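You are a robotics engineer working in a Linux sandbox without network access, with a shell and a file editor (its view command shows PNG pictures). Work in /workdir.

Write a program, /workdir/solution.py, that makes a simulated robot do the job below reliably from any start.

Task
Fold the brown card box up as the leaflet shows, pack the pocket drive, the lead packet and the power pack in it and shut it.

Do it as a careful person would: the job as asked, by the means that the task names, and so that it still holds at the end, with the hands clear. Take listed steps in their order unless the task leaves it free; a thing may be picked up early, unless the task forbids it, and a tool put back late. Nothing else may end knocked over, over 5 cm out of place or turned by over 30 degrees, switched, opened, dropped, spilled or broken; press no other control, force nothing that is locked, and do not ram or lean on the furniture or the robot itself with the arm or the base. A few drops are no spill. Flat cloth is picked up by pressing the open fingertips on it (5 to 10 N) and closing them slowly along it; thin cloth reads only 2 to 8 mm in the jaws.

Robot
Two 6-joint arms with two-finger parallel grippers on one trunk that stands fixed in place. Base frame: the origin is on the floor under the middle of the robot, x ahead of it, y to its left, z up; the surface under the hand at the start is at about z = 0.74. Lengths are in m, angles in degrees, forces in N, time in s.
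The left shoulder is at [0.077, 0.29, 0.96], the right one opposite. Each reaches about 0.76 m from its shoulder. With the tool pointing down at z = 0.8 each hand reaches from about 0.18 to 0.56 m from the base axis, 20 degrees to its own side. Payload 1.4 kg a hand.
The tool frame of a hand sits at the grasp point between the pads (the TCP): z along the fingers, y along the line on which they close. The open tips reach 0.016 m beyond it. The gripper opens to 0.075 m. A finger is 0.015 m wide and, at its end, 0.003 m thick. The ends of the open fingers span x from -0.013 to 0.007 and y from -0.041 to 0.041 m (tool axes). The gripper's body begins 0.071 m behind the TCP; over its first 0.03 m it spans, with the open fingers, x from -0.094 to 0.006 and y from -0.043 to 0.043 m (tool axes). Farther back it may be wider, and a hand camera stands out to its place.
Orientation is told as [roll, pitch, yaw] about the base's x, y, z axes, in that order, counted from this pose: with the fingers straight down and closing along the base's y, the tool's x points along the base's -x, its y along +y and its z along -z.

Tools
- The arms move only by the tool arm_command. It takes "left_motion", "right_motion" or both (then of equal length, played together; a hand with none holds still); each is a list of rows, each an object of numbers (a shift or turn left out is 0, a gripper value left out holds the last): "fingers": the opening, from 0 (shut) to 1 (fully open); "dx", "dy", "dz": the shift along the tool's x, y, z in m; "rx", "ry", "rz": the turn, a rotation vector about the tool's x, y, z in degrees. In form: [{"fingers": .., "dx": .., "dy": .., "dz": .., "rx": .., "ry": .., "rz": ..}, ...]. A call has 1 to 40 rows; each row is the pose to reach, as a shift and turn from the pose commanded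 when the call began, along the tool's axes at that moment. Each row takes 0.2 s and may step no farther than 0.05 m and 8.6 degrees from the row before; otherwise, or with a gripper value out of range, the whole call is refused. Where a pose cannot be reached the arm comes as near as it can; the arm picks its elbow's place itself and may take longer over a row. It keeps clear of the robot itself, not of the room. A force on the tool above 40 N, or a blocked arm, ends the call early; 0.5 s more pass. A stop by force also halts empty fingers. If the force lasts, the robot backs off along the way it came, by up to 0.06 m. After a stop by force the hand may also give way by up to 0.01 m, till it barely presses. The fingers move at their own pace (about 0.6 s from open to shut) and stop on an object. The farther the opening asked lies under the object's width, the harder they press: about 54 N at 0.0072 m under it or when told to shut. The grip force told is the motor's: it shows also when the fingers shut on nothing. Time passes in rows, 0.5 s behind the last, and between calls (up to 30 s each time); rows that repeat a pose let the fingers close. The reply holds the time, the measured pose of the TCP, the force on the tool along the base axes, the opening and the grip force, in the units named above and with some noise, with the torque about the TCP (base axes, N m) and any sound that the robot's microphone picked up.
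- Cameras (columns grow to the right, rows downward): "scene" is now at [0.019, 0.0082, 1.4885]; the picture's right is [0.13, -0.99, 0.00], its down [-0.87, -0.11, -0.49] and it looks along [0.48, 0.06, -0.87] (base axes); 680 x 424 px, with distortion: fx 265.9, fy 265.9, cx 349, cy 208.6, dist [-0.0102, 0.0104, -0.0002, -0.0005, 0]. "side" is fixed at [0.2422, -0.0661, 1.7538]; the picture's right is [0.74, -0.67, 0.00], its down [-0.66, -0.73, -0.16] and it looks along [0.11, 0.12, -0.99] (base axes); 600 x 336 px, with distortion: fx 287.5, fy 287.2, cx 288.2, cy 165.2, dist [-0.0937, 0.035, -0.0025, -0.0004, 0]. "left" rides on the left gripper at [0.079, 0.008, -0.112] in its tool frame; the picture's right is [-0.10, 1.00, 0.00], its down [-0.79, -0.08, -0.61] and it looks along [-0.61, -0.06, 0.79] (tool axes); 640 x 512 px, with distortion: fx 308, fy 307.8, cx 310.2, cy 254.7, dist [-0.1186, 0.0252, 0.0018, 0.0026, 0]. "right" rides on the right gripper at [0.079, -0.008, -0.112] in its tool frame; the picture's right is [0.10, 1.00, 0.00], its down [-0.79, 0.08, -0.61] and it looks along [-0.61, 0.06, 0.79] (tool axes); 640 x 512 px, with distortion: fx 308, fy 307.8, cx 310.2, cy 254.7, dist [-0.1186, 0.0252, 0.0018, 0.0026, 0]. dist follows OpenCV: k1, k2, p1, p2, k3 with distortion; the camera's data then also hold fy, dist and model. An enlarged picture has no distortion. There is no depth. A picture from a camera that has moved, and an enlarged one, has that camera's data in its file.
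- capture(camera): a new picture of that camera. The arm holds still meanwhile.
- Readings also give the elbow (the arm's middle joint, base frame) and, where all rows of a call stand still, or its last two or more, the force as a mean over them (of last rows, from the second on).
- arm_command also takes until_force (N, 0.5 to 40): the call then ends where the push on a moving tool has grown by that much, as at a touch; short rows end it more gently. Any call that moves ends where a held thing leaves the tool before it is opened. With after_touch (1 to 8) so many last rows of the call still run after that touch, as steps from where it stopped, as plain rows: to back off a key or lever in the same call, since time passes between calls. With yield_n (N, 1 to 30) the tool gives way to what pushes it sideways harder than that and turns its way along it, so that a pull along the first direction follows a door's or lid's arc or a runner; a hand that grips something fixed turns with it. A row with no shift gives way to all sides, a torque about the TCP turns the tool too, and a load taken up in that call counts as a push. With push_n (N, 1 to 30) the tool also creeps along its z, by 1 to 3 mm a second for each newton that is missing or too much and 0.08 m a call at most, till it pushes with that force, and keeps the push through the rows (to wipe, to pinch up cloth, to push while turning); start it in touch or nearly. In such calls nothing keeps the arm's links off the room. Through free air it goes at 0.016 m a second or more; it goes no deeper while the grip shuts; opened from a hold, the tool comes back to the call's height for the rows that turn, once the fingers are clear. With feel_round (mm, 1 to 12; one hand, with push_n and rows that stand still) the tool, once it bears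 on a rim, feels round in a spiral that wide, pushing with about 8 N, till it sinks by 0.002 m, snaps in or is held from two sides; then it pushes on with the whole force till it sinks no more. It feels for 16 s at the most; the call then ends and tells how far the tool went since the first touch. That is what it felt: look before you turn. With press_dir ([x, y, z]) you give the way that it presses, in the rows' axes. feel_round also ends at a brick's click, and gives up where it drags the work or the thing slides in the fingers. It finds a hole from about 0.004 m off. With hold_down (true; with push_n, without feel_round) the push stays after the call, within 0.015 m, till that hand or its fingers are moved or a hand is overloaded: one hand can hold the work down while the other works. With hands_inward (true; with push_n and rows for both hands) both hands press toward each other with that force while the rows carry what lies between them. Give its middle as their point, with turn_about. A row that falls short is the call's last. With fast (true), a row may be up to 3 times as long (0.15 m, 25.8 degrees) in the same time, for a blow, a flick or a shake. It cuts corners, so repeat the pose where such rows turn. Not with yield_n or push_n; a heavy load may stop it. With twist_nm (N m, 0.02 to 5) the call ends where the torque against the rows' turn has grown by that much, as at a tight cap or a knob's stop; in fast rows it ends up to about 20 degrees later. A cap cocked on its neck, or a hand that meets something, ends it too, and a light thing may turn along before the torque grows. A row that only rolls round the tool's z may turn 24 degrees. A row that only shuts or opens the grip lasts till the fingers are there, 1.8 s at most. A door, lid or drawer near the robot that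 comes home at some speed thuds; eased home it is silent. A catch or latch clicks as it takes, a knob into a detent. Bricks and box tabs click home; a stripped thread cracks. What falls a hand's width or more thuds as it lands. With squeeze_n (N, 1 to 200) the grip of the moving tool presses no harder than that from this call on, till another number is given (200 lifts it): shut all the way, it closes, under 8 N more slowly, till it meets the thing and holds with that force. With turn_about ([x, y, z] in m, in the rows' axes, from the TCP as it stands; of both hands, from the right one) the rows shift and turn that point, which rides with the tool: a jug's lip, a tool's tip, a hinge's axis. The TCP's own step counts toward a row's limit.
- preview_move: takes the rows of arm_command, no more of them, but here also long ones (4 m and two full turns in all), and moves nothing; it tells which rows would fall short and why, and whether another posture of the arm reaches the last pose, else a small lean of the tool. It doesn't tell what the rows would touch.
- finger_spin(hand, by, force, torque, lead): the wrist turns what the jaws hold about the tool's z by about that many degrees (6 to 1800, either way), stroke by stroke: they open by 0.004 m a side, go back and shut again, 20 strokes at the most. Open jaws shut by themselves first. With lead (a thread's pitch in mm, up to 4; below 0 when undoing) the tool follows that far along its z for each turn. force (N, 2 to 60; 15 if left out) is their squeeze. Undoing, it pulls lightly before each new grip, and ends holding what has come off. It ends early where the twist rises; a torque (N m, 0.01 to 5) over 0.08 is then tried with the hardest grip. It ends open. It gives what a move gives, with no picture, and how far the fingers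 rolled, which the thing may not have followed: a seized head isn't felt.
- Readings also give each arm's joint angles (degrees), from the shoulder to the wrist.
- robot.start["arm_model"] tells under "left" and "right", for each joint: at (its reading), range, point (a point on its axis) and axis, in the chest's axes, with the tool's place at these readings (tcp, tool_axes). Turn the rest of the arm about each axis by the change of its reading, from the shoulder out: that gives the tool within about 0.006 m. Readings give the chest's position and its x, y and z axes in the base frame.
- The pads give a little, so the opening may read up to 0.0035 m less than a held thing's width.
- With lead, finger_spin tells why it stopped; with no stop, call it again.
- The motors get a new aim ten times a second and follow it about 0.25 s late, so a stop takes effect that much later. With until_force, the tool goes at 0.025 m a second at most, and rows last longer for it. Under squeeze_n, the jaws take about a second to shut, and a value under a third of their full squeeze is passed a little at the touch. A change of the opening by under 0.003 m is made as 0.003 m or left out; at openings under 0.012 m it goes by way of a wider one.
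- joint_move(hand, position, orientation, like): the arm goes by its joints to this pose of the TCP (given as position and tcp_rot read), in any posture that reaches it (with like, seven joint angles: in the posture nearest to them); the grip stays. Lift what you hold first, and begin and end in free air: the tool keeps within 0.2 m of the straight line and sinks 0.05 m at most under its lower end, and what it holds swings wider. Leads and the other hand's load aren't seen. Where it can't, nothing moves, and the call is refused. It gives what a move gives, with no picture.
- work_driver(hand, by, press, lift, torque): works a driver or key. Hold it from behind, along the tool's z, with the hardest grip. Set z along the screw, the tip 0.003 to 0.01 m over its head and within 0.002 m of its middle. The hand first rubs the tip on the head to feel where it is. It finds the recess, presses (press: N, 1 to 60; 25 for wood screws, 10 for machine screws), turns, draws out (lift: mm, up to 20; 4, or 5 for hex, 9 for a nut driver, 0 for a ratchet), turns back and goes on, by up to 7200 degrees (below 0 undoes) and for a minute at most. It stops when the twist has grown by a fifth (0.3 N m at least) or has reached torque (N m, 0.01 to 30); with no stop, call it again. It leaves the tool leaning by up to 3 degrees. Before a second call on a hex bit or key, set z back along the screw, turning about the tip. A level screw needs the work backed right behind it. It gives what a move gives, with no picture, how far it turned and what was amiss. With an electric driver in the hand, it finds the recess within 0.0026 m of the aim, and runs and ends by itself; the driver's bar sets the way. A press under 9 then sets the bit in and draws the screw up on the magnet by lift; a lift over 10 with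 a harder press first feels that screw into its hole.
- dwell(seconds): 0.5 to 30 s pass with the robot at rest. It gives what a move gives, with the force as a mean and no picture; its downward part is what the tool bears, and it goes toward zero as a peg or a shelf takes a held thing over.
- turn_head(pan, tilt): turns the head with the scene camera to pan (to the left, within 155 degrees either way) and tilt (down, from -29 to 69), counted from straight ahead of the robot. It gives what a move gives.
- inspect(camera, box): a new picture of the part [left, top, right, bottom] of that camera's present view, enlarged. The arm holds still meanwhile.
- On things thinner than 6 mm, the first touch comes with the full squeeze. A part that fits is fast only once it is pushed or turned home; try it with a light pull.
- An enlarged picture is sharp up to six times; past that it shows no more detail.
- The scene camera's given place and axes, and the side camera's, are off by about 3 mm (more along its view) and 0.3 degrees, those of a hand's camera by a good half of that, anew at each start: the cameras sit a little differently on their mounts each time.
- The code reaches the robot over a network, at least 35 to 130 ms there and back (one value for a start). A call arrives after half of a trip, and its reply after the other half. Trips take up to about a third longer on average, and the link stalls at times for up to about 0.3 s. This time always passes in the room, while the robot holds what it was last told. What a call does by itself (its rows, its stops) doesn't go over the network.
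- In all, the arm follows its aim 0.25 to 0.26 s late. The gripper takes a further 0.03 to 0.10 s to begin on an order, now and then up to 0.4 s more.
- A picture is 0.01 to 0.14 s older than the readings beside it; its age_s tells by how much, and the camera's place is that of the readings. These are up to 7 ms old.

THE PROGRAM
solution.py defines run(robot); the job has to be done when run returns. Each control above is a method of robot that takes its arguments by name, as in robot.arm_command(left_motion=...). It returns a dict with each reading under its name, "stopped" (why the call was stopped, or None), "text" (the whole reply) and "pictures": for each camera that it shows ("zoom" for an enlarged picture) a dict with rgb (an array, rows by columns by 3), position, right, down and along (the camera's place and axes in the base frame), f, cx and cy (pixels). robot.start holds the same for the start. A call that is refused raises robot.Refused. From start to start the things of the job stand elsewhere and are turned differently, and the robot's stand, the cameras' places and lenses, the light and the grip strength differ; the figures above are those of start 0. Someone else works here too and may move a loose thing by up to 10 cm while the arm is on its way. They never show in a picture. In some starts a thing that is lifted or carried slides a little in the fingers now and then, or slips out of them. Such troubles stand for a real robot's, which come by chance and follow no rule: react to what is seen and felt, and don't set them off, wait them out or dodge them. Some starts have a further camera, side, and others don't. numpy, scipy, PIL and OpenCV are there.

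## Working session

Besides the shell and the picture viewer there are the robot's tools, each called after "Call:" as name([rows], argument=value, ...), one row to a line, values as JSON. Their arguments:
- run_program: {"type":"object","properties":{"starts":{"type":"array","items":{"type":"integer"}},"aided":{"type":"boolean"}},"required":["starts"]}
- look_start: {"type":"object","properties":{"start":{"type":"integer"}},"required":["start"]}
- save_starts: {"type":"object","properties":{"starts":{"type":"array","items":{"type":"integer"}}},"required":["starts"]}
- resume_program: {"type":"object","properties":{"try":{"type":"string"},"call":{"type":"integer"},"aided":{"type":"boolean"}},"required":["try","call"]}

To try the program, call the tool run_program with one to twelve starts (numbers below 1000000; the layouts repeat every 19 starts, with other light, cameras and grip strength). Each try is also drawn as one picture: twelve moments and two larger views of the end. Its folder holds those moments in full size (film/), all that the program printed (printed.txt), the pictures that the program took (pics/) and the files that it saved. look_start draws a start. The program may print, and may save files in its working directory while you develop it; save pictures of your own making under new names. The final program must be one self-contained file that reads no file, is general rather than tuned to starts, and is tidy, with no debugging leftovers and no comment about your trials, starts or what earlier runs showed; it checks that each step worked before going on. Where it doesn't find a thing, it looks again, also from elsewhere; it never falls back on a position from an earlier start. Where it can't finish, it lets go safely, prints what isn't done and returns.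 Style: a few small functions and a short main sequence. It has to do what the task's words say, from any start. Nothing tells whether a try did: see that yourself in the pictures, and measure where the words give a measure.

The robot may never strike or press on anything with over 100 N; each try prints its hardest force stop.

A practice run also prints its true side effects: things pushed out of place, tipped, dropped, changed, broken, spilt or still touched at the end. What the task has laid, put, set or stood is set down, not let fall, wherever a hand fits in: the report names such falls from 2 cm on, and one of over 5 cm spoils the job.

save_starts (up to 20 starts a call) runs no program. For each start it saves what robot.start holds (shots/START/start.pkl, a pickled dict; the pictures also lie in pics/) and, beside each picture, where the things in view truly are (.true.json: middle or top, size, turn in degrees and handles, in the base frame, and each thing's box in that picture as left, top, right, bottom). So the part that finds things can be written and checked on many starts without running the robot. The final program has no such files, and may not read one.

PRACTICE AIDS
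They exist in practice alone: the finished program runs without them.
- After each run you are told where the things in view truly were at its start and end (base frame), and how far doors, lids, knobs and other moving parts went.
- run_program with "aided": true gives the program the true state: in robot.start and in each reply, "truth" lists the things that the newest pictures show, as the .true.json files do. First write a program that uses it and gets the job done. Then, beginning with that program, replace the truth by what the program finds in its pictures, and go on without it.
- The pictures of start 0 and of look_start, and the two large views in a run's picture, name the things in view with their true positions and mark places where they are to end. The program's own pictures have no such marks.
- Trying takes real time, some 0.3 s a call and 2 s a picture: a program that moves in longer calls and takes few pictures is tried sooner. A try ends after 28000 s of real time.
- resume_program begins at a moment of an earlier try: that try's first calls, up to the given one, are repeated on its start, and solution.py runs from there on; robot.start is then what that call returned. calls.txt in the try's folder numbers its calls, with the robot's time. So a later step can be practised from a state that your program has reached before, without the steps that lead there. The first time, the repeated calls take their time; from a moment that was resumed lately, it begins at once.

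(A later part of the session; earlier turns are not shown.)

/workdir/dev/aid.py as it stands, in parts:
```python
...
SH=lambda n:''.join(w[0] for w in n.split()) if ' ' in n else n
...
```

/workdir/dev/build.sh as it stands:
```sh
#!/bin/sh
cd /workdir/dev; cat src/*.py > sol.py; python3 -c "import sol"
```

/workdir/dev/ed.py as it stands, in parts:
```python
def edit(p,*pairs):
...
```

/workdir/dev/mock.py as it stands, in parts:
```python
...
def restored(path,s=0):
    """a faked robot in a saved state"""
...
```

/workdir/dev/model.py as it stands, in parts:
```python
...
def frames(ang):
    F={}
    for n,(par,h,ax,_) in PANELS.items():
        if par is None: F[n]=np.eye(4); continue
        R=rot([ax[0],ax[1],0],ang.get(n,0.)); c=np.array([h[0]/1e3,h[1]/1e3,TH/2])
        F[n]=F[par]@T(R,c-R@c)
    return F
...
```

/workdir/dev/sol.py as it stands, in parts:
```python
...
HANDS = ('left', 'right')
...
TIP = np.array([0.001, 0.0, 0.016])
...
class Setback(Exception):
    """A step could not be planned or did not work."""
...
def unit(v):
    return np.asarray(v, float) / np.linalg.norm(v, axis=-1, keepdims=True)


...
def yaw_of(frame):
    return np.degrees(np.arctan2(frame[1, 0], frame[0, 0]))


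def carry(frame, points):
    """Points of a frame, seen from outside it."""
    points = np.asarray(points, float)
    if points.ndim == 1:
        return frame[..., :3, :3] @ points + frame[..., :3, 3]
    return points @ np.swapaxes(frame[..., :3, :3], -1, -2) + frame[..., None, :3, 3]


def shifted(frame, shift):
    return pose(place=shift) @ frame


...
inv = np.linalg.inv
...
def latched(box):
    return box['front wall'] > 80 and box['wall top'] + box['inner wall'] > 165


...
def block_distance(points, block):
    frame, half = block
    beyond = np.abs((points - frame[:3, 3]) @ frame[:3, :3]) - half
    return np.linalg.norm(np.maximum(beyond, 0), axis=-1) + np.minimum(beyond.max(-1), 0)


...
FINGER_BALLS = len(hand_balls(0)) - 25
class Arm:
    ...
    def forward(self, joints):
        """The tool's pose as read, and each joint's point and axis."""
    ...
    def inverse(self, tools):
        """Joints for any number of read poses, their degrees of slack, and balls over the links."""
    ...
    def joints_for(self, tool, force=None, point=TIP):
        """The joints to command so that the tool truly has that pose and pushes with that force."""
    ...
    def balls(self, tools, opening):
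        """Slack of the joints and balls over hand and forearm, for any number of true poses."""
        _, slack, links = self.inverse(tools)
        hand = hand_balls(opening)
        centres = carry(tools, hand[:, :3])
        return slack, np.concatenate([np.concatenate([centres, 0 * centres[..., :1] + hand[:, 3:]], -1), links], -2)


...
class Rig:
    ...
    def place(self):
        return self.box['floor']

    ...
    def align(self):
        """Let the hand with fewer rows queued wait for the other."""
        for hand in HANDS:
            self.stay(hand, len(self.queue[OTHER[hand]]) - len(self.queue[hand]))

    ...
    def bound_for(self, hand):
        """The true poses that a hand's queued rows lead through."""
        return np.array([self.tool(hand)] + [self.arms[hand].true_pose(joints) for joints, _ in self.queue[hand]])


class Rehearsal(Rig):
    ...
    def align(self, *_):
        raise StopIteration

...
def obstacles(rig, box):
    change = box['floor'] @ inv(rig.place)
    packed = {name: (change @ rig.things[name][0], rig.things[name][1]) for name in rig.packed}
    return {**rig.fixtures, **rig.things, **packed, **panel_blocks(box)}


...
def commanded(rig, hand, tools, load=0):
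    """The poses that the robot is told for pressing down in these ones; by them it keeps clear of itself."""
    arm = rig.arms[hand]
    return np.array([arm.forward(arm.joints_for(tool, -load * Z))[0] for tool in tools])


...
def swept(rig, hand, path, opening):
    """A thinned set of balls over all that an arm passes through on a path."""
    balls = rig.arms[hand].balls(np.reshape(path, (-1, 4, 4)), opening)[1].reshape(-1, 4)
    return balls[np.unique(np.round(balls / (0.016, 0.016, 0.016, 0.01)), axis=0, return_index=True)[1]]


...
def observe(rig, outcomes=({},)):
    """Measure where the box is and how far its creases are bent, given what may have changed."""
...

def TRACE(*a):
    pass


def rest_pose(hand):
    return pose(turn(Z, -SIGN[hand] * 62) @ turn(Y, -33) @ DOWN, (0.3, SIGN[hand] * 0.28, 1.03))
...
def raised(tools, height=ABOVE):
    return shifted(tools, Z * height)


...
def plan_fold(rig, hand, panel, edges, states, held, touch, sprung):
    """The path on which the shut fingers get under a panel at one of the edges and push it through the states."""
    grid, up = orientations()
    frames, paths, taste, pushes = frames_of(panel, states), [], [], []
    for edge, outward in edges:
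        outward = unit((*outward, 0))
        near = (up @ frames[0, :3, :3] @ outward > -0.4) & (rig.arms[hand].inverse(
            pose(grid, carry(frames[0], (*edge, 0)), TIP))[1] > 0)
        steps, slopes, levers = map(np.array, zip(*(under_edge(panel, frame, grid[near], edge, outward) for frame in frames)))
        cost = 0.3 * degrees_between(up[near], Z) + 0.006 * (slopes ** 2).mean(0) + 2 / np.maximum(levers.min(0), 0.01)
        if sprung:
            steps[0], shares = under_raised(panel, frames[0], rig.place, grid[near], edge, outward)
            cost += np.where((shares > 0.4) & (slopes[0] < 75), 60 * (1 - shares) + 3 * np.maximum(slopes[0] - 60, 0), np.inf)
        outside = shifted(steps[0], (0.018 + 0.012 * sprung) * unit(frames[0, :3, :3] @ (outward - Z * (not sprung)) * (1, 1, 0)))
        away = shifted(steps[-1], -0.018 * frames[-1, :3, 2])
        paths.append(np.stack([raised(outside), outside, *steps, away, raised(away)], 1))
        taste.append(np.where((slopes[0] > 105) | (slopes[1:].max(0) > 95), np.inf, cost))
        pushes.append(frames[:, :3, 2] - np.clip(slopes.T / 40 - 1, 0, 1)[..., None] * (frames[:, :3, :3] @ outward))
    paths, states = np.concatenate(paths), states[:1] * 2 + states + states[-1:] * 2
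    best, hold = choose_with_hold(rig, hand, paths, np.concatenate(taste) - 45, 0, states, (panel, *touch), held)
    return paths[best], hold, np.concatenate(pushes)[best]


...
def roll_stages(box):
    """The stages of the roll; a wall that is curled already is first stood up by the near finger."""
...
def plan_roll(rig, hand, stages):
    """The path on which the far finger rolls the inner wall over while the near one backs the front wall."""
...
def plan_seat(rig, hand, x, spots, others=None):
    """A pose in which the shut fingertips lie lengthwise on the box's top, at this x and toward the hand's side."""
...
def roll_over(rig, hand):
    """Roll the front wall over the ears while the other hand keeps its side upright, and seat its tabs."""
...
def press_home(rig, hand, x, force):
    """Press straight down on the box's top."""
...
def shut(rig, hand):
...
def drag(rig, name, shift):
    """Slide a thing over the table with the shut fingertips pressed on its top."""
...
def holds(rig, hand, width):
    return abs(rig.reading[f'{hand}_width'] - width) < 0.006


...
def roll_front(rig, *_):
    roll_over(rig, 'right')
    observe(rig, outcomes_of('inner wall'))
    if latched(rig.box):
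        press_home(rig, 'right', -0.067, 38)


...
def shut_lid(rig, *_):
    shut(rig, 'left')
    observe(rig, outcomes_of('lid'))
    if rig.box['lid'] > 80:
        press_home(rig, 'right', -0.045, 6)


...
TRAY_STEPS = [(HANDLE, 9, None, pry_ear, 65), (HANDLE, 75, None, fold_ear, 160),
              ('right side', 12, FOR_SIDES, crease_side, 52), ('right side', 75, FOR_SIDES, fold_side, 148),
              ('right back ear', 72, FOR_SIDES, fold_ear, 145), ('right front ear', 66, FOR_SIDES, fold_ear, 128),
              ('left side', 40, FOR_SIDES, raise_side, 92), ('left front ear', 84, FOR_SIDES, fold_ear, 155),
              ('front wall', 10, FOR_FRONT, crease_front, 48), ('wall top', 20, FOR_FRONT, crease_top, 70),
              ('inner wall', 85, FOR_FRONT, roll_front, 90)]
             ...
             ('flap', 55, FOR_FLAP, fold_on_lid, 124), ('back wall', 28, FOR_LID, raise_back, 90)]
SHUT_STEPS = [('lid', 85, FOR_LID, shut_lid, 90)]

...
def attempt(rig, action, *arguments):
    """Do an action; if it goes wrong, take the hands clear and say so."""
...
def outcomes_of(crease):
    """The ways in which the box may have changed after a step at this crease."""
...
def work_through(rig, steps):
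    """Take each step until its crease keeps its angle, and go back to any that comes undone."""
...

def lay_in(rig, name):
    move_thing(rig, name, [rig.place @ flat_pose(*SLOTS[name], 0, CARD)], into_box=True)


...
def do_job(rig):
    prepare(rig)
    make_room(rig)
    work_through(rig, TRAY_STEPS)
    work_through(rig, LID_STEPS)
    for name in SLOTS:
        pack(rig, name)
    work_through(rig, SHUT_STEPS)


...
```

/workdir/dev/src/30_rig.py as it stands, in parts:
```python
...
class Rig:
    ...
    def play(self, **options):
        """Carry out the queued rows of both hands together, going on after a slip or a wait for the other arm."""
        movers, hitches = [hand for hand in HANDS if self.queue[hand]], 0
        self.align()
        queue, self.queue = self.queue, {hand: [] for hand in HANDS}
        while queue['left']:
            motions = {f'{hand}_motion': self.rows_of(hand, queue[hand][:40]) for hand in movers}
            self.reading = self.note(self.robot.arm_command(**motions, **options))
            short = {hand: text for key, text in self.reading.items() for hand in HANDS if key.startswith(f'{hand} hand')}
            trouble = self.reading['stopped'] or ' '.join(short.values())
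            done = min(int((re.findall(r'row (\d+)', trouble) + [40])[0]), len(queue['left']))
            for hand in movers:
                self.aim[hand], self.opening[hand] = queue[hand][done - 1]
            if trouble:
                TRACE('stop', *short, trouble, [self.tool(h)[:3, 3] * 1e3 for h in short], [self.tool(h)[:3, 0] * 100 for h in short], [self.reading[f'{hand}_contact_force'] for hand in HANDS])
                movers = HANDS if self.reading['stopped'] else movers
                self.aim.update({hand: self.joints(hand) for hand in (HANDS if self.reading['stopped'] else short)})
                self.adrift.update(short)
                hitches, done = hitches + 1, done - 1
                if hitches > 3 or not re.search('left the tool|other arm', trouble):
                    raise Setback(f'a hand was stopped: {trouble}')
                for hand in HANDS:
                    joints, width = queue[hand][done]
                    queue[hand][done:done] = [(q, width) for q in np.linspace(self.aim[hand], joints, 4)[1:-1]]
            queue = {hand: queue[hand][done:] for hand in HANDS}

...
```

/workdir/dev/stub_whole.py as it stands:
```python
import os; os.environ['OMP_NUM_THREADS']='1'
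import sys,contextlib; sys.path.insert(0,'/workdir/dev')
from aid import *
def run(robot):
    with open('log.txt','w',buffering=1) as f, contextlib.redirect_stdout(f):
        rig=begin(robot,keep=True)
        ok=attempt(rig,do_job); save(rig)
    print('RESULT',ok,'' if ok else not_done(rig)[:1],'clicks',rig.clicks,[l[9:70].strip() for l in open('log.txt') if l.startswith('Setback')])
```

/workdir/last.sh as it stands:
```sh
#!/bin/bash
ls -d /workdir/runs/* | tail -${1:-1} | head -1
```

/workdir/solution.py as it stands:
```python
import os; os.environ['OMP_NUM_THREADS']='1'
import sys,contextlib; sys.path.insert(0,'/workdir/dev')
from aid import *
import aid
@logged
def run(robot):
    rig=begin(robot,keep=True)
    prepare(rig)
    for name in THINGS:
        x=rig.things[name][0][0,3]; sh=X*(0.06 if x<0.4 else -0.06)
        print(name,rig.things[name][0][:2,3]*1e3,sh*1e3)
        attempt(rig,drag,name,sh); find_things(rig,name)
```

```bash
cd /workdir; sed -n 229,236p runs/074_start56/calls.txt; cat > /tmp/b2.py <<'E'
import sys; sys.path.insert(0,'/workdir/dev')
from mock import *
import sol
def rows(run,n,s,f,*a,lo=0,hi=40):
    rig=restored(f'runs/{run}/state_{n}.pkl',s); print(np.array(rig.mat)*1e3,{k:v[0][:2,3]*1e3 for k,v in rig.things.items()})
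    def play(**k):
        rig.align(); P={h:rig.bound_for(h) for h in HANDS}
        for k in range(lo,min(hi,len(P['left']))):
            B={h:rig.arms[h].balls(P[h][k],rig.queue[h][k-1][1])[1] for h in HANDS}; out=[]
            for h in HANDS:
                d={n:(block_distance(B[h][:,:3],b)-B[h][:,3]) for n,b in obstacles(rig,rig.box).items()}
                out.append(f'{h[0]} {carry(inv(rig.place)@P[h][k],TIP)*1e3} '+' '.join(f'{SH(n)}#{d[n].argmin()-FINGER_BALLS}={d[n].min()*1e3:.0f}' for n in sorted(d,key=lambda n:d[n].min())[:3]))
            g=np.linalg.norm(B['left'][:,None,:3]-B['right'][None,:,:3],axis=-1)-B['left'][:,None,3]-B['right'][None,:,3]
            print(k,*out,f'arms {g.min()*1e3:.0f}',np.array(np.unravel_index(g.argmin(),g.shape))-FINGER_BALLS,np.degrees(rig.arms['left'].inverse(P['left'][k])[0]).round())
        raise StopIteration
    rig.play=play
    try: f(rig,*a)
    except StopIteration: pass
if __name__=='__main__':
    rows('074_start56',230,56,fold_on_lid,'left wing',153,lo=14,hi=27)
    rows('074_start56',272,56,crease_back,'back wall',57,lo=4,hi=14)
E
python /tmp/b2.py;  sed -n 272,277p runs/074_start56/calls.txt
```

```text
229 597.9 s inspect
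230 598.1 s inspect
231 611.5 s arm_command
232 619.4 s arm_command
233 620.2 s joint_move
234 621.0 s joint_move
235 621.2 s inspect
236 621.3 s inspect
[ 142.8  643.7 -303.7  194.3] {'pocket drive': array([ 445.7, -300.7]), 'lead packet': array([ 565.7, -300.7]), 'power pack': array([300.7, 191.3])}
  plan l lw 88 up -20,74 cam -97,-7 tip 190,107,4 | up -16,6 cam -46,88 tip 185,0,3
14 l [192.1 135.9  38.7] lw#-61=8 table#-62=36 lid#-61=42 r [185.    0.   72.6] lid#-66=25 flap#-60=51 table#-61=73 arms 97 [12 24] [ 10.  31. 137. -28.  58.  42.]
15 l [191.6 136.3  21.1] lw#-53=19 table#-62=19 pp#15=40 r [185.    0.   72.6] lid#-66=25 flap#-60=51 table#-61=73 arms 108 [12 24] [ 10.  35. 137. -32.  58.  42.]
16 l [190.  137.2   3.7] table#-62=1 pp#24=25 lw#-27=27 r [185.    0.   72.6] lid#-66=25 flap#-60=51 table#-61=73 arms 120 [12 24] [ 10.  39. 137. -36.  58.  42.]
17 l [190.3 129.9   3.6] table#-62=1 lw#-19=21 pp#24=27 r [185.    0.   72.6] lid#-66=25 flap#-60=51 table#-61=73 arms 115 [12 24] [ 11.  39. 136. -36.  59.  43.]
18 l [190.4 122.4   3.6] table#-62=1 lw#-19=14 pp#24=30 r [185.    0.   72.6] lid#-66=25 flap#-60=51 table#-61=73 arms 111 [12 24] [ 12.  40. 135. -36.  60.  44.]
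19 l [190.3 114.9   3.6] table#-62=1 lw#-19=7 pp#24=33 r [185.    0.   72.6] lid#-66=25 flap#-60=51 table#-61=73 arms 107 [12 24] [ 13.  40. 134. -36.  61.  45.]
20 l [190.  107.2   3.7] lw#-19=0 table#-62=2 lid#-27=31 r [185.    0.   72.6] lid#-66=25 flap#-60=51 table#-61=73 arms 103 [12 24] [ 15.  40. 133. -36.  61.  46.]
21 l [189.3 108.8   1.4] table#-62=-1 lw#-19=2 lid#-27=33 r [185.    0.   72.6] lid#-66=25 flap#-60=51 table#-61=73 arms 105 [12 24] [ 15.  40. 133. -36.  62.  46.]
22 l [188.6 110.4  -0.9] table#-62=-3 lw#-11=3 lid#-27=35 r [185.    0.   72.6] lid#-66=25 flap#-60=51 table#-61=73 arms 107 [12 24] [ 15.  41. 133. -35.  62.  46.]
23 l [187.9 112.1  -3.3] table#-62=-5 lw#-11=5 pp#24=34 r [185.    0.   72.6] lid#-66=25 flap#-60=51 table#-61=73 arms 108 [12 24] [ 15.  41. 133. -35.  62.  45.]
24 l [187.1 113.7  -5.6] table#-62=-8 lw#-11=6 pp#24=33 r [185.    0.   72.6] lid#-66=25 flap#-60=51 table#-61=73 arms 110 [12 24] [ 15.  41. 133. -35.  63.  45.]
25 l [186.4 115.4  -7.8] table#-62=-10 lw#-11=7 pp#24=32 r [185.    0.   72.6] lid#-66=25 flap#-60=51 table#-61=73 arms 112 [12 24] [ 15.  41. 133. -34.  63.  45.]
26 l [185.6 117.1 -10.1] table#-62=-12 lw#-11=9 pp#24=31 r [185.    0.   72.6] lid#-66=25 flap#-60=51 table#-61=73 arms 113 [25 24] [ 15.  41. 133. -34.  63.  45.]
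[ 142.8  643.7 -303.7  194.3] {'pocket drive': array([ 445.7, -300.7]), 'lead packet': array([ 565.7, -300.7]), 'power pack': array([300.7, 191.3])}
  plan r rs 52 up 3,0 cam -100,0 tip -10,-97,35 | up 7,66 cam -20,75 tip 93,0,5
4 l [206.8 206.3 208.1] hub#24=154 lw#-66=163 left#29=172 r [ -21.9 -169.1  166.2] right#24=77 plate#-62=112 rs#-62=135 arms 309 [ -9 -10] [ 11.   0. 110.  48.  63. -45.]
5 l [204.8 174.2 189.5] lw#-66=127 hub#24=141 flap#-66=143 r [ -28.2 -160.6  140.6] right#24=66 plate#-62=97 rs#-62=108 arms 281 [-9  3] [ 16.   4. 111.  41.  64. -40.]
6 l [197.8 141.7 170.4] lw#-64=92 flap#-66=115 lid#-62=117 r [ -36.6 -152.4  116.1] right#24=54 rs#-62=82 wt#-62=86 arms 250 [-9  3] [ 21.   8. 112.  35.  65. -35.]
7 l [186.  109.7 151.1] lw#-62=61 lid#-62=92 flap#-62=94 r [ -46.9 -144.9   92.7] right#24=41 rs#-66=58 wt#-62=61 arms 216 [-9 25] [ 25.  12. 113.  28.  66. -30.]
8 l [169.3  78.9 131.8] lw#-62=48 lid#-62=81 flap#-62=85 r [ -59.  -138.6   70.6] right#24=26 rs#-62=37 fw#-62=39 arms 174 [-9 25] [ 30.  15. 114.  21.  67. -25.]
9 l [148.   49.9 112.5] lw#-62=53 lid#-62=75 flap#-62=92 r [ -36.5 -119.2   71.4] rs#-62=29 wt#-62=39 iw#-62=40 arms 113 [ 0 25] [ 35.  19. 114.  14.  68. -19.]
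10 l [122.4  23.4  93.4] lw#-28=68 lbe#-61=70 lid#-62=70 r [-16.  -96.7  70.6] rs#-61=30 iw#-62=53 wt#-62=53 arms 56 [ 0 25] [ 39.  23. 115.   8.  69. -14.]
11 l [93.  -0.  74.7] lbe#-61=55 rbe#-65=58 bw#-62=68 r [-16.  -96.7  70.6] rs#-61=30 iw#-62=53 wt#-62=53 arms 35 [-9  3] [ 44.  26. 116.   1.  70.  -9.]
12 l [93.  -0.  74.7] lbe#-61=55 rbe#-65=58 bw#-62=68 r [-16.  -96.7  70.6] rs#-61=30 iw#-62=53 wt#-62=53 arms 35 [-9  3] [ 44.  26. 116.   1.  70.  -9.]
13 l [93.5 -1.1 59. ] lbe#-43=46 rbe#-65=50 bw#-62=52 r [-16.  -96.7  70.6] rs#-61=30 iw#-62=53 wt#-62=53 arms 30 [-9  3] [ 44.  29. 117.  -2.  70.  -9.]
272 738.7 s inspect
273 751.6 s arm_command
274 754.0 s arm_command
275 761.0 s arm_command
276 761.9 s joint_move
277 762.8 s joint_move
```

```bash
cd /workdir; python - <<'E'
import sys; sys.path.insert(0,'dev'); from ed import edit
edit('50_skills.py',("""        outside = shifted(steps[0], (0.018 + 0.012 * sprung) * unit(frames[0, :3, :3] @ (outward - Z * (not sprung)) * (1, 1, 0)))
""","""        level = unit(frames[0, :3, :3] @ (outward if sprung else outward - Z) * (1, 1, 0))
        outside = shifted(steps[0], 0.03 * level + 0.006 * Z if sprung else 0.018 * level)
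"""))
edit('60_main.py',("""    roll_over(rig, 'right')
    observe(rig, outcomes_of('inner wall'))
    if latched(rig.box):
        press_home(rig, 'right', -0.067, 38)
""","""    roll_over(rig, 'right')
"""),
("""    shut(rig, 'left')
    observe(rig, outcomes_of('lid'))
    if rig.box['lid'] > 80:
        press_home(rig, 'right', -0.045, 6)
""","""    shut(rig, 'left')
"""),
("SHUT_STEPS = [('lid', 85,","SHUT_STEPS = [('lid', 80,"),
("def lay_in(rig, name):",'''def fold_home(rig, steps, x, force):
    """Work through the steps, press the last fold home at this x on the box's top and see that it holds."""
    crease = steps[-1][0]
    for _ in range(2):
        work_through(rig, steps)
        attempt(rig, press_home, 'right', x, force)
        observe(rig, outcomes_of(crease))
        if rig.box[crease] > 85:
            return
    raise Setback(f'the {crease} does not stay down')


def lay_in(rig, name):'''),
("    work_through(rig, TRAY_STEPS)\n","    fold_home(rig, TRAY_STEPS, -0.067, 38)\n"),
("    work_through(rig, SHUT_STEPS)\n","""    fold_home(rig, SHUT_STEPS, -0.045, 6)
    for panel in 'left wing', 'right wing', 'flap':
        if rig.box[panel] < 78:
            raise Setback(f'the {panel} is outside the box')
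"""))
E
sh dev/build.sh
cat > dev/clean.py <<'E'
"""write the final solution.py: dev/sol.py without the trace lines"""
import re
t=open('/workdir/dev/sol.py').read()
t=t.replace('def TRACE(*a):\n    pass\n\n\n','')
t=re.sub(r'(?m)^ *TRACE\(.*\n','',t)
assert 'TRACE' not in t; compile(t,'solution.py','exec')
open('/workdir/solution.py','w').write(t); print(len(t.split('\n')),'lines, longest',max(map(len,t.split('\n'))))
E
python dev/clean.py; tail -n +32 /tmp/r1.txt
```

```text
2031 lines, longest 161
```

Call:
run_program(starts=[57,59])

```text
start 57: the program ran to its end; ended at 976 s after 409 calls; force stops 0; side effects: none; picture: runs/078_start57/film.png
truly, at the start (base frame, m): brown card box middle [0.368, 0.021, 0.741], turned -106.0 degrees; pocket drive middle [0.368, -0.213, 0.748], turned 147.0 degrees; brown card box inside top [0.37, 0.02, 0.743], turned -106.0 degrees; lead packet middle [0.513, -0.221, 0.751], turned 63.0 degrees; power pack middle [0.315, 0.229, 0.753], turned -51.0 degrees; brown card box left front ear middle [0.307, 0.161, 0.741], turned to -0.0 degrees (shut 90.0, open 0.0); brown card box front wall middle [0.276, 0.047, 0.741], turned to -0.0 degrees (shut 90.0, open 0.0); brown card box wall top middle [0.252, 0.054, 0.741], turned to -0.0 degrees (shut 90.0, open 0.0); brown card box right side middle [0.336, -0.093, 0.741], turned to 0.0 degrees (shut 90.0, open 0.0); brown card box left side middle [0.401, 0.134, 0.741], turned to 0.0 degrees (shut 90.0, open 0.0); brown card box right back ear middle [0.427, -0.119, 0.741], turned to 0.0 degrees (shut 90.0, open 0.0); brown card box inner wall middle [0.229, 0.061, 0.741], turned to 0.0 degrees (shut 90.0, open 0.0); brown card box right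 front ear middle [0.242, -0.065, 0.741], turned to -0.0 degrees (shut 90.0, open 0.0); brown card box right lid wing middle [0.52, -0.135, 0.741], turned to 0.0 degrees (shut 90.0, open 0.0); brown card box left back ear middle [0.492, 0.108, 0.741], turned to 0.0 degrees (shut 90.0, open 0.0); brown card box back wall middle [0.46, -0.006, 0.741], turned to -0.0 degrees (shut 90.0, open 0.0)
truly, at the end (base frame, m): brown card box middle [0.387, -0.031, 0.741], turned -42.0 degrees; pocket drive middle [0.429, -0.056, 0.751], turned -132.0 degrees; brown card box inside top [0.388, -0.03, 0.743], turned -42.0 degrees; lead packet middle [0.353, 0.014, 0.754], turned 48.0 degrees; power pack middle [0.385, -0.025, 0.756], turned 48.0 degrees; blue usb plug middle [0.25, 0.328, 0.744], turned -90.0 degrees; red usb plug middle [0.25, 0.37, 0.744], turned -90.0 degrees; blue usb lead middle [0.405, 0.315, 0.743]; red usb lead middle [0.405, 0.357, 0.743]; brown card box wall top middle [0.34, -0.084, 0.785], turned to 90.3 degrees (shut 90.0, open 0.0); brown card box right front ear middle [0.391, -0.13, 0.763], turned to 89.5 degrees (shut 90.0, open 0.0); brown card box front wall middle [0.337, -0.087, 0.763], turned to 89.3 degrees (shut 90.0, open 0.0); brown card box inner wall middle [0.342, -0.081, 0.763], turned to 88.7 degrees (shut 90.0, open 0.0); brown card box lid flap middle [0.345, -0.078, 0.765], turned to 85.6 degrees (shut 90.0, open 0.0); brown card box left back ear middle [0.38, 0.07, 0.763], turned to 89.4 degrees (shut 90.0, open 0.0); usb hub middle [0.323, 0.5, 0.764], turned -90.0 degrees
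truly, parts that move: brown card box left front ear turns from 90 (shut) to 0 (open) degrees: -0 at the start, -0 to 155.7 on the way, 89.5 at the end; brown card box front wall turns from 90 (shut) to 0 (open) degrees: -0 at the start, -0 to 90.2 on the way, 89.3 at the end; brown card box wall top turns from 90 (shut) to 0 (open) degrees: -0 at the start, -0 to 98.1 on the way, 90.3 at the end; brown card box right side turns from 90 (shut) to 0 (open) degrees: 0 at the start, 0 to 145.3 on the way, 89.9 at the end; brown card box left side turns from 90 (shut) to 0 (open) degrees: 0 at the start, -6.2 to 92.2 on the way, 89.3 at the end; brown card box right back ear turns from 90 (shut) to 0 (open) degrees: 0 at the start, -25.7 to 153 on the way, 90.1 at the end; brown card box inner wall turns from 90 (shut) to 0 (open) degrees: 0 at the start, 0 to 109.8 on the way, 88.7 at the end; brown card box right front ear turns from 90 (shut) to 0 (open) degrees: -0 at the start, -25.7 to 139.6 on the way, 89.5 at the end
Setback: the lead packet has moved
Setback: the power pack is not in the fingers
The box is folded, packed and shut.

start 59: the program ran to its end; ended at 1026 s after 405 calls; force stops 0; side effects: none; picture: runs/078_start59/film.png
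truly, at the start (base frame, m): brown card box middle [0.31, -0.031, 0.741], turned -88.0 degrees; pocket drive middle [0.456, -0.272, 0.748], turned -26.0 degrees; brown card box inside top [0.312, -0.031, 0.743], turned -88.0 degrees; lead packet middle [0.261, -0.271, 0.751], turned -156.0 degrees; power pack middle [0.306, 0.197, 0.753], turned 28.0 degrees; brown card box left side middle [0.307, 0.087, 0.741], turned to 0.0 degrees (shut 90.0, open 0.0); brown card box left front ear middle [0.209, 0.084, 0.741], turned to -0.0 degrees (shut 90.0, open 0.0); brown card box front wall middle [0.214, -0.034, 0.741], turned to -0.0 degrees (shut 90.0, open 0.0); brown card box wall top middle [0.19, -0.034, 0.741], turned to -0.0 degrees (shut 90.0, open 0.0); brown card box inner wall middle [0.165, -0.035, 0.741], turned to 0.0 degrees (shut 90.0, open 0.0); brown card box right side middle [0.314, -0.149, 0.741], turned to 0.0 degrees (shut 90.0, open 0.0); brown card box left back ear middle [0.402, 0.09, 0.741], turned to 0.0 degrees (shut 90.0, open 0.0); brown card box back wall middle [0.406, -0.028, 0.741], turned to -0.0 degrees (shut 90.0, open 0.0); brown card box right back ear middle [0.409, -0.146, 0.741], turned to 0.0 degrees (shut 90.0, open 0.0); brown card box right front ear middle [0.216, -0.152, 0.741], turned to -0.0 degrees (shut 90.0, open 0.0); brown card box right lid wing middle [0.502, -0.134, 0.741], turned to 0.0 degrees (shut 90.0, open 0.0)
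truly, at the end (base frame, m): brown card box middle [0.387, -0.049, 0.741], turned -42.0 degrees; pocket drive middle [0.43, -0.075, 0.751], turned 46.0 degrees; brown card box inside top [0.388, -0.048, 0.743], turned -42.0 degrees; lead packet middle [0.351, -0.003, 0.754], turned -132.0 degrees; power pack middle [0.386, -0.043, 0.756], turned 48.0 degrees; blue usb lead middle [0.355, 0.265, 0.743]; red usb lead middle [0.355, 0.307, 0.743]; blue usb plug middle [0.2, 0.278, 0.744], turned -90.0 degrees; brown card box wall top middle [0.339, -0.101, 0.785], turned to 88.6 degrees (shut 90.0, open 0.0); red usb plug middle [0.2, 0.32, 0.744], turned -90.0 degrees; brown card box right front ear middle [0.39, -0.148, 0.763], turned to 89.5 degrees (shut 90.0, open 0.0); usb hub middle [0.273, 0.45, 0.764], turned -90.0 degrees; brown card box front wall middle [0.336, -0.104, 0.763], turned to 89.3 degrees (shut 90.0, open 0.0); drive bank middle [0.412, 0.45, 0.785], turned -90.0 degrees; brown card box lid flap middle [0.344, -0.096, 0.766], turned to 89.4 degrees (shut 90.0, open 0.0); brown card box inner wall middle [0.341, -0.098, 0.764], turned to 90.5 degrees (shut 90.0, open 0.0)
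truly, parts that move: brown card box left side turns from 90 (shut) to 0 (open) degrees: 0 at the start, -7.7 to 92.2 on the way, 89 at the end; brown card box left front ear turns from 90 (shut) to 0 (open) degrees: -0 at the start, -0 to 153.2 on the way, 89.5 at the end; brown card box front wall turns from 90 (shut) to 0 (open) degrees: -0 at the start, -0 to 90.6 on the way, 89.3 at the end; brown card box wall top turns from 90 (shut) to 0 (open) degrees: -0 at the start, -0 to 88.6 on the way, 88.6 at the end; brown card box inner wall turns from 90 (shut) to 0 (open) degrees: 0 at the start, 0 to 110.2 on the way, 90.5 at the end; brown card box right side turns from 90 (shut) to 0 (open) degrees: 0 at the start, 0 to 141.6 on the way, 89.7 at the end; brown card box left back ear turns from 90 (shut) to 0 (open) degrees: 0 at the start, 0 to 158.7 on the way, 91.1 at the end; brown card box back wall turns from 90 (shut) to 0 (open) degrees: -0 at the start, -0.9 to 90.6 on the way, 90.6 at the end
Setback: a hand was stopped: row 1 (row 1: the arm can't take that pose from this posture; short by 0.0 m and 5.0 degrees)
The box is folded, packed and shut.
```

```bash
cd /workdir; ./last.sh; ls runs/078_start57 runs/078_start57/film; cp solution.py /workdir/dev/safe_078.py
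```

```text
/workdir/runs/078_start59
runs/078_start57:
calls.txt
film
film.png
pics
printed.txt
solution.py

runs/078_start57/film:
00_0s.png
01_37s.png
02_67s.png
03_105s.png
04_132s.png
05_209s.png
06_265s.png
07_395s.png
08_510s.png
09_721s.png
10_846s.png
11_976s.png
```

View /workdir/runs/078_start57/film.png

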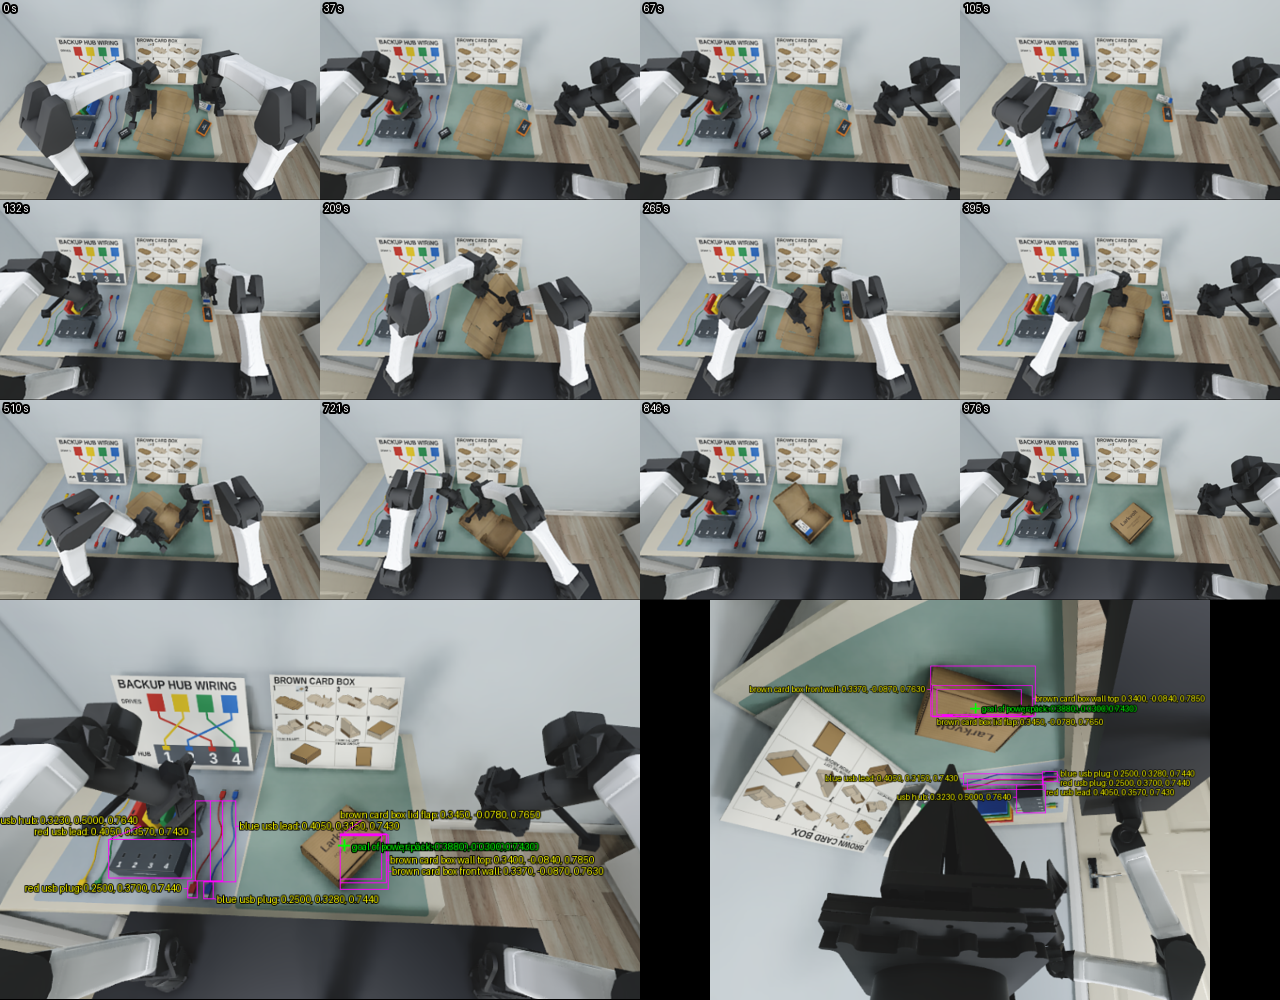

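View /workdir/runs/078_start59/film.png

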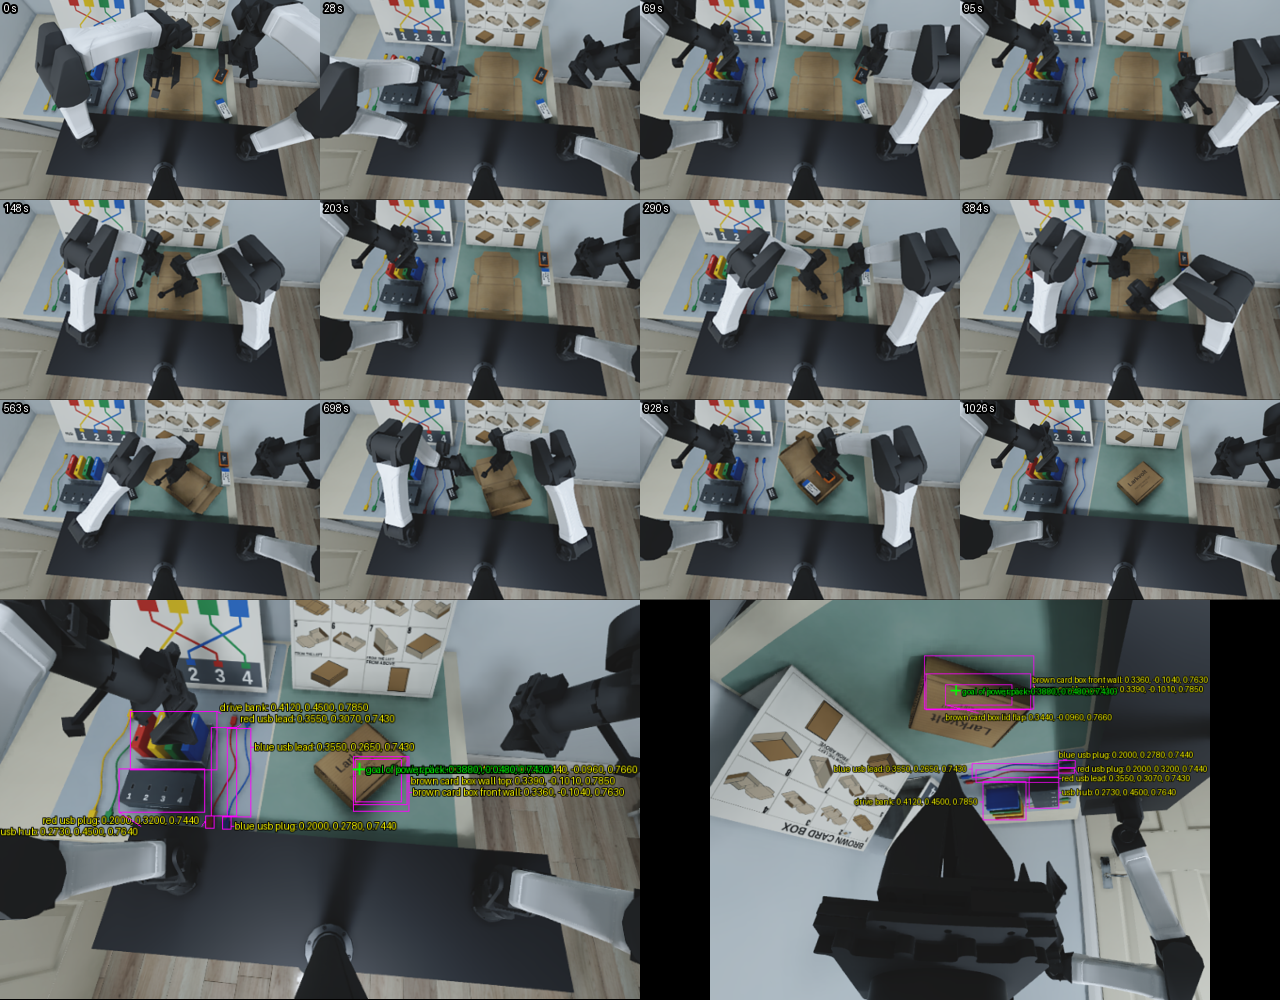

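```bash
cd /workdir; grep -n -B14 -A4 "joint_move" runs/078_start59/calls.txt | awk '{printf "%s ", $0} END {print ""}' | sed -E 's/[0-9]+[-:]([0-9]+) /\1@/g; s/ s arm_command/ A/g; s/ s inspect/ i/g; s/ s joint_move/ J/g'; grep -n -B16 -A3 "can't take" runs/074_start50/log.txt | cut -c1-210
```

```text
1@1.5 J 2@2.8 J 3@2.9 i 4@3.1 i 5@3.2 i 6@3.4 i -- 212@577.5 A 213@578.5 A 214@579.7 A 215@580.9 A 216@584.3 A 217@593.2 A 218@595.8 A 219@597.2 A 220@598.6 A 221@600.0 A 222@601.4 A 223@602.9 A 224@612.4 A 225@613.4 A 226@614.2 J 227@615.0 J 228@615.1 i 229@615.2 i 230@615.3 i 231@623.3 A 
49-bring 2 [354.1  -2. ] 53.0
50-  plan l lbe 2 up -1,8 cam -23,97 tip 54,92,32 | False
51-163 SEEN 0.89 lbe=87 lfe=91 ls=46 rbe=84 rfe=77 rs=81 at [347.2  -0.3] 51.2
52-  plan l lbe 52 up -14,40 cam 2,91 tip 65,88,57 | up -39,-31 cam -91,25 tip -87,0,4
53-172 SEEN 0.83 fw=24 lbe=88 lfe=90 ls=46 rbe=85 rfe=76 rs=80 at [351.    3.6] 52.5
54-172 STEP wall top crease_top 0 t=409
55-  plan r iw 54 up -60,-26 cam -6,96 tip -149,-60,4 | up 0,0 cam -84,54 tip -87,0,2
56-181 SEEN 0.87 fw=16 iw=8 lbe=88 lfe=90 ls=46 rbe=85 rfe=76 rs=80 wt=31 at [351.3   4. ] 52.9 TRUE iw=1 wt=39
57-181 STEP inner wall roll_front 0 t=436
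58-  plan r fw 14 up -22,-9 cam 0,100 tip -144,-28,44 | False
59-  plan l lbe 19 up 0,30 cam 0,96 tip 71,81,30 | False
60-  plan l fw 57 up 34,32 cam -94,12 tip -67,85,47 | False
61-rolled 17.1 0
62-rolled 14.8 0
63-rolled 8.4 0
64-    199 heard: click, click
65:stop right row 1 (row 1: the arm can't take that pose from this posture; short by 0.0 m and 4.0 degrees) [array([333.5, -68.6, 763.2])] [array([-79.4,  60.1,   9. ])] [[-0.2, -2.7, 19.0], [-1.2, -0.8, 1.7]]
66:Setback: a hand was stopped: row 1 (row 1: the arm can't take that pose from this posture; short by 0.0 m and 4.0 degrees)
67-210 SEEN 0.87 fw=90 iw=92 lbe=89 lfe=90 ls=90 rbe=83 rfe=90 rs=90 wt=87 at [347.4   5.5] 52.3
68-210 STEP back wall crease_back 0 t=500
69-bring 1 [280.  -38.7] 20.0
```

```bash
cd /workdir; cat > /tmp/b3.py <<'E'
import sys,re; sys.path.insert(0,'/workdir/dev')
from mock import *
import sol
for s in (47,48,49,50,51,52,53,54,55,56,58):
    n=re.search(r'(\d+) STEP inner wall roll_front 0',open(f'runs/074_start{s}/log.txt').read())[1]
    rig=restored(f'runs/074_start{s}/state_{n}.pkl',s); sol.TRACE=lambda *a:0
    path,op,pts=plan_roll(rig,'right',roll_stages(rig.box)); arm=rig.arms['right']
    seat=plan_seat(rig,'left',-0.067,(0.04,0.055,0.07,0.085),swept(rig,'right',path[-2:],0.02))
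    g=raised(path[-2],0.003); j=arm.joints_for(g,-16*Z); aim=arm.forward(j)[0]; sl,b=arm.balls(aim,0.016)
    lb=rig.arms['left'].balls(commanded(rig,'left',[seat],26)[0],0)[1]
    d=np.linalg.norm(b[:,None,:3]-lb[None,:,:3],axis=-1)-b[:,None,3]-lb[None,:,3]; dp=block_distance(b[:,:3],rig.fixtures['plate'])-b[:,3]
    print(s,rig.place[:2,3]*1e3,round(yaw_of(rig.place)),np.degrees(j).round(),'slack',sl.round(),'arms',round(d.min()*1e3),np.array(np.unravel_index(d.argmin(),d.shape))-FINGER_BALLS,'plate',round(dp.min()*1e3),dp.argmin()-FINGER_BALLS)
print(np.degrees(arm.limits).T)
E
python /tmp/b3.py
```

```text
47 [ 377.9 -133.8] 52 [  9.  36. 111.  34.  90.  41.] slack 43.0 arms 68 [24 24] plate 110 24
48 [386.3 -94.5] 54 [ 16.  38. 108.  35.  90.  50.] slack 41.0 arms 67 [24 12] plate 116 24
49 [366.2 -83.8] 55 [ 18.  39. 107.  38.  91.  55.] slack 41.0 arms 66 [24 12] plate 114 24
50 [351.3   4. ] 53 [ 31.  38. 109.  34.  87.  68.] slack 42.0 arms 67 [24 12] plate 82 24
51 [387.   78.1] 54 [ 46.  49.  86.  48.  79. -99.] slack 19.0 arms 56 [0 8] plate 111 3
52 [385.4 -15. ] 53 [26. 43. 98. 40. 89. 62.] slack 37.0 arms 81 [24 12] plate 120 24
53 [375.5  68. ] 53 [ 48.  44.  95.  42.  78. -98.] slack 20.0 arms 39 [ 0 12] plate 85 3
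54 [364.8  26. ] 49 [ 34.  40. 105.  35.  90.  78.] slack 40.0 arms 63 [24 12] plate 93 24
55 [370.3 -14.1] 53 [ 27.  41. 103.  38.  88.  62.] slack 39.0 arms 60 [24 12] plate 104 24
56 [379.  -67.8] 53 [ 21.  38. 109.  34.  89.  58.] slack 42.0 arms 63 [24 12] plate 111 24
58 [380.1 -19.8] 52 [ 26.  41. 104.  37.  89.  64.] slack 39.0 arms 65 [24 12] plate 109 24
[[-148.  -88.    2.  -88.    2. -118.]
 [ 173.  118.  175.   88.  178.  118.]]
```

```bash
cd /workdir; python - <<'E'
import sys; sys.path.insert(0,'dev'); from ed import edit
edit('30_rig.py',("'left the tool|other arm'","'left the tool|other arm|short by 0.0 m'"))
E
sh dev/build.sh; cp dev/stub_whole.py solution.py; cat /tmp/r1.txt | tail -14; pgrep -f replay_obs
```

```text
074_start52 366 None 0.65->0.65 rw 86->90
074_start52 395 lid 0.77->0.87 lid 98->91 flap 87->94(true 89) lbe 83->87(true 89) lw 98->105 rbe 82->85
074_start52 400 lid 0.78->0.79 flap 87->95(true 86) lw 99->104 rw 89->100
074_start52 34 3.3s
074_start53 384 lid 0.92->0.92 flap 87->100 rw 86->105
074_start53 389 lid 0.85->0.85 flap 86->99 lw 104->100(true 93)
074_start53 33 3.4s
074_start54 34 3.3s
074_start55 380 lid 0.80->0.79 flap 86->95(true 88) lw 96->106
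074_start55 385 lid 0.77->0.78 flap 84->97(true 86) lw 98->102
074_start55 33 3.7s
074_start58 375 lid 0.87->0.88 flap 87->97(true 88)
074_start58 380 lid 0.83->0.83 flap 85->97(true 86)
074_start58 33 3.6s
```

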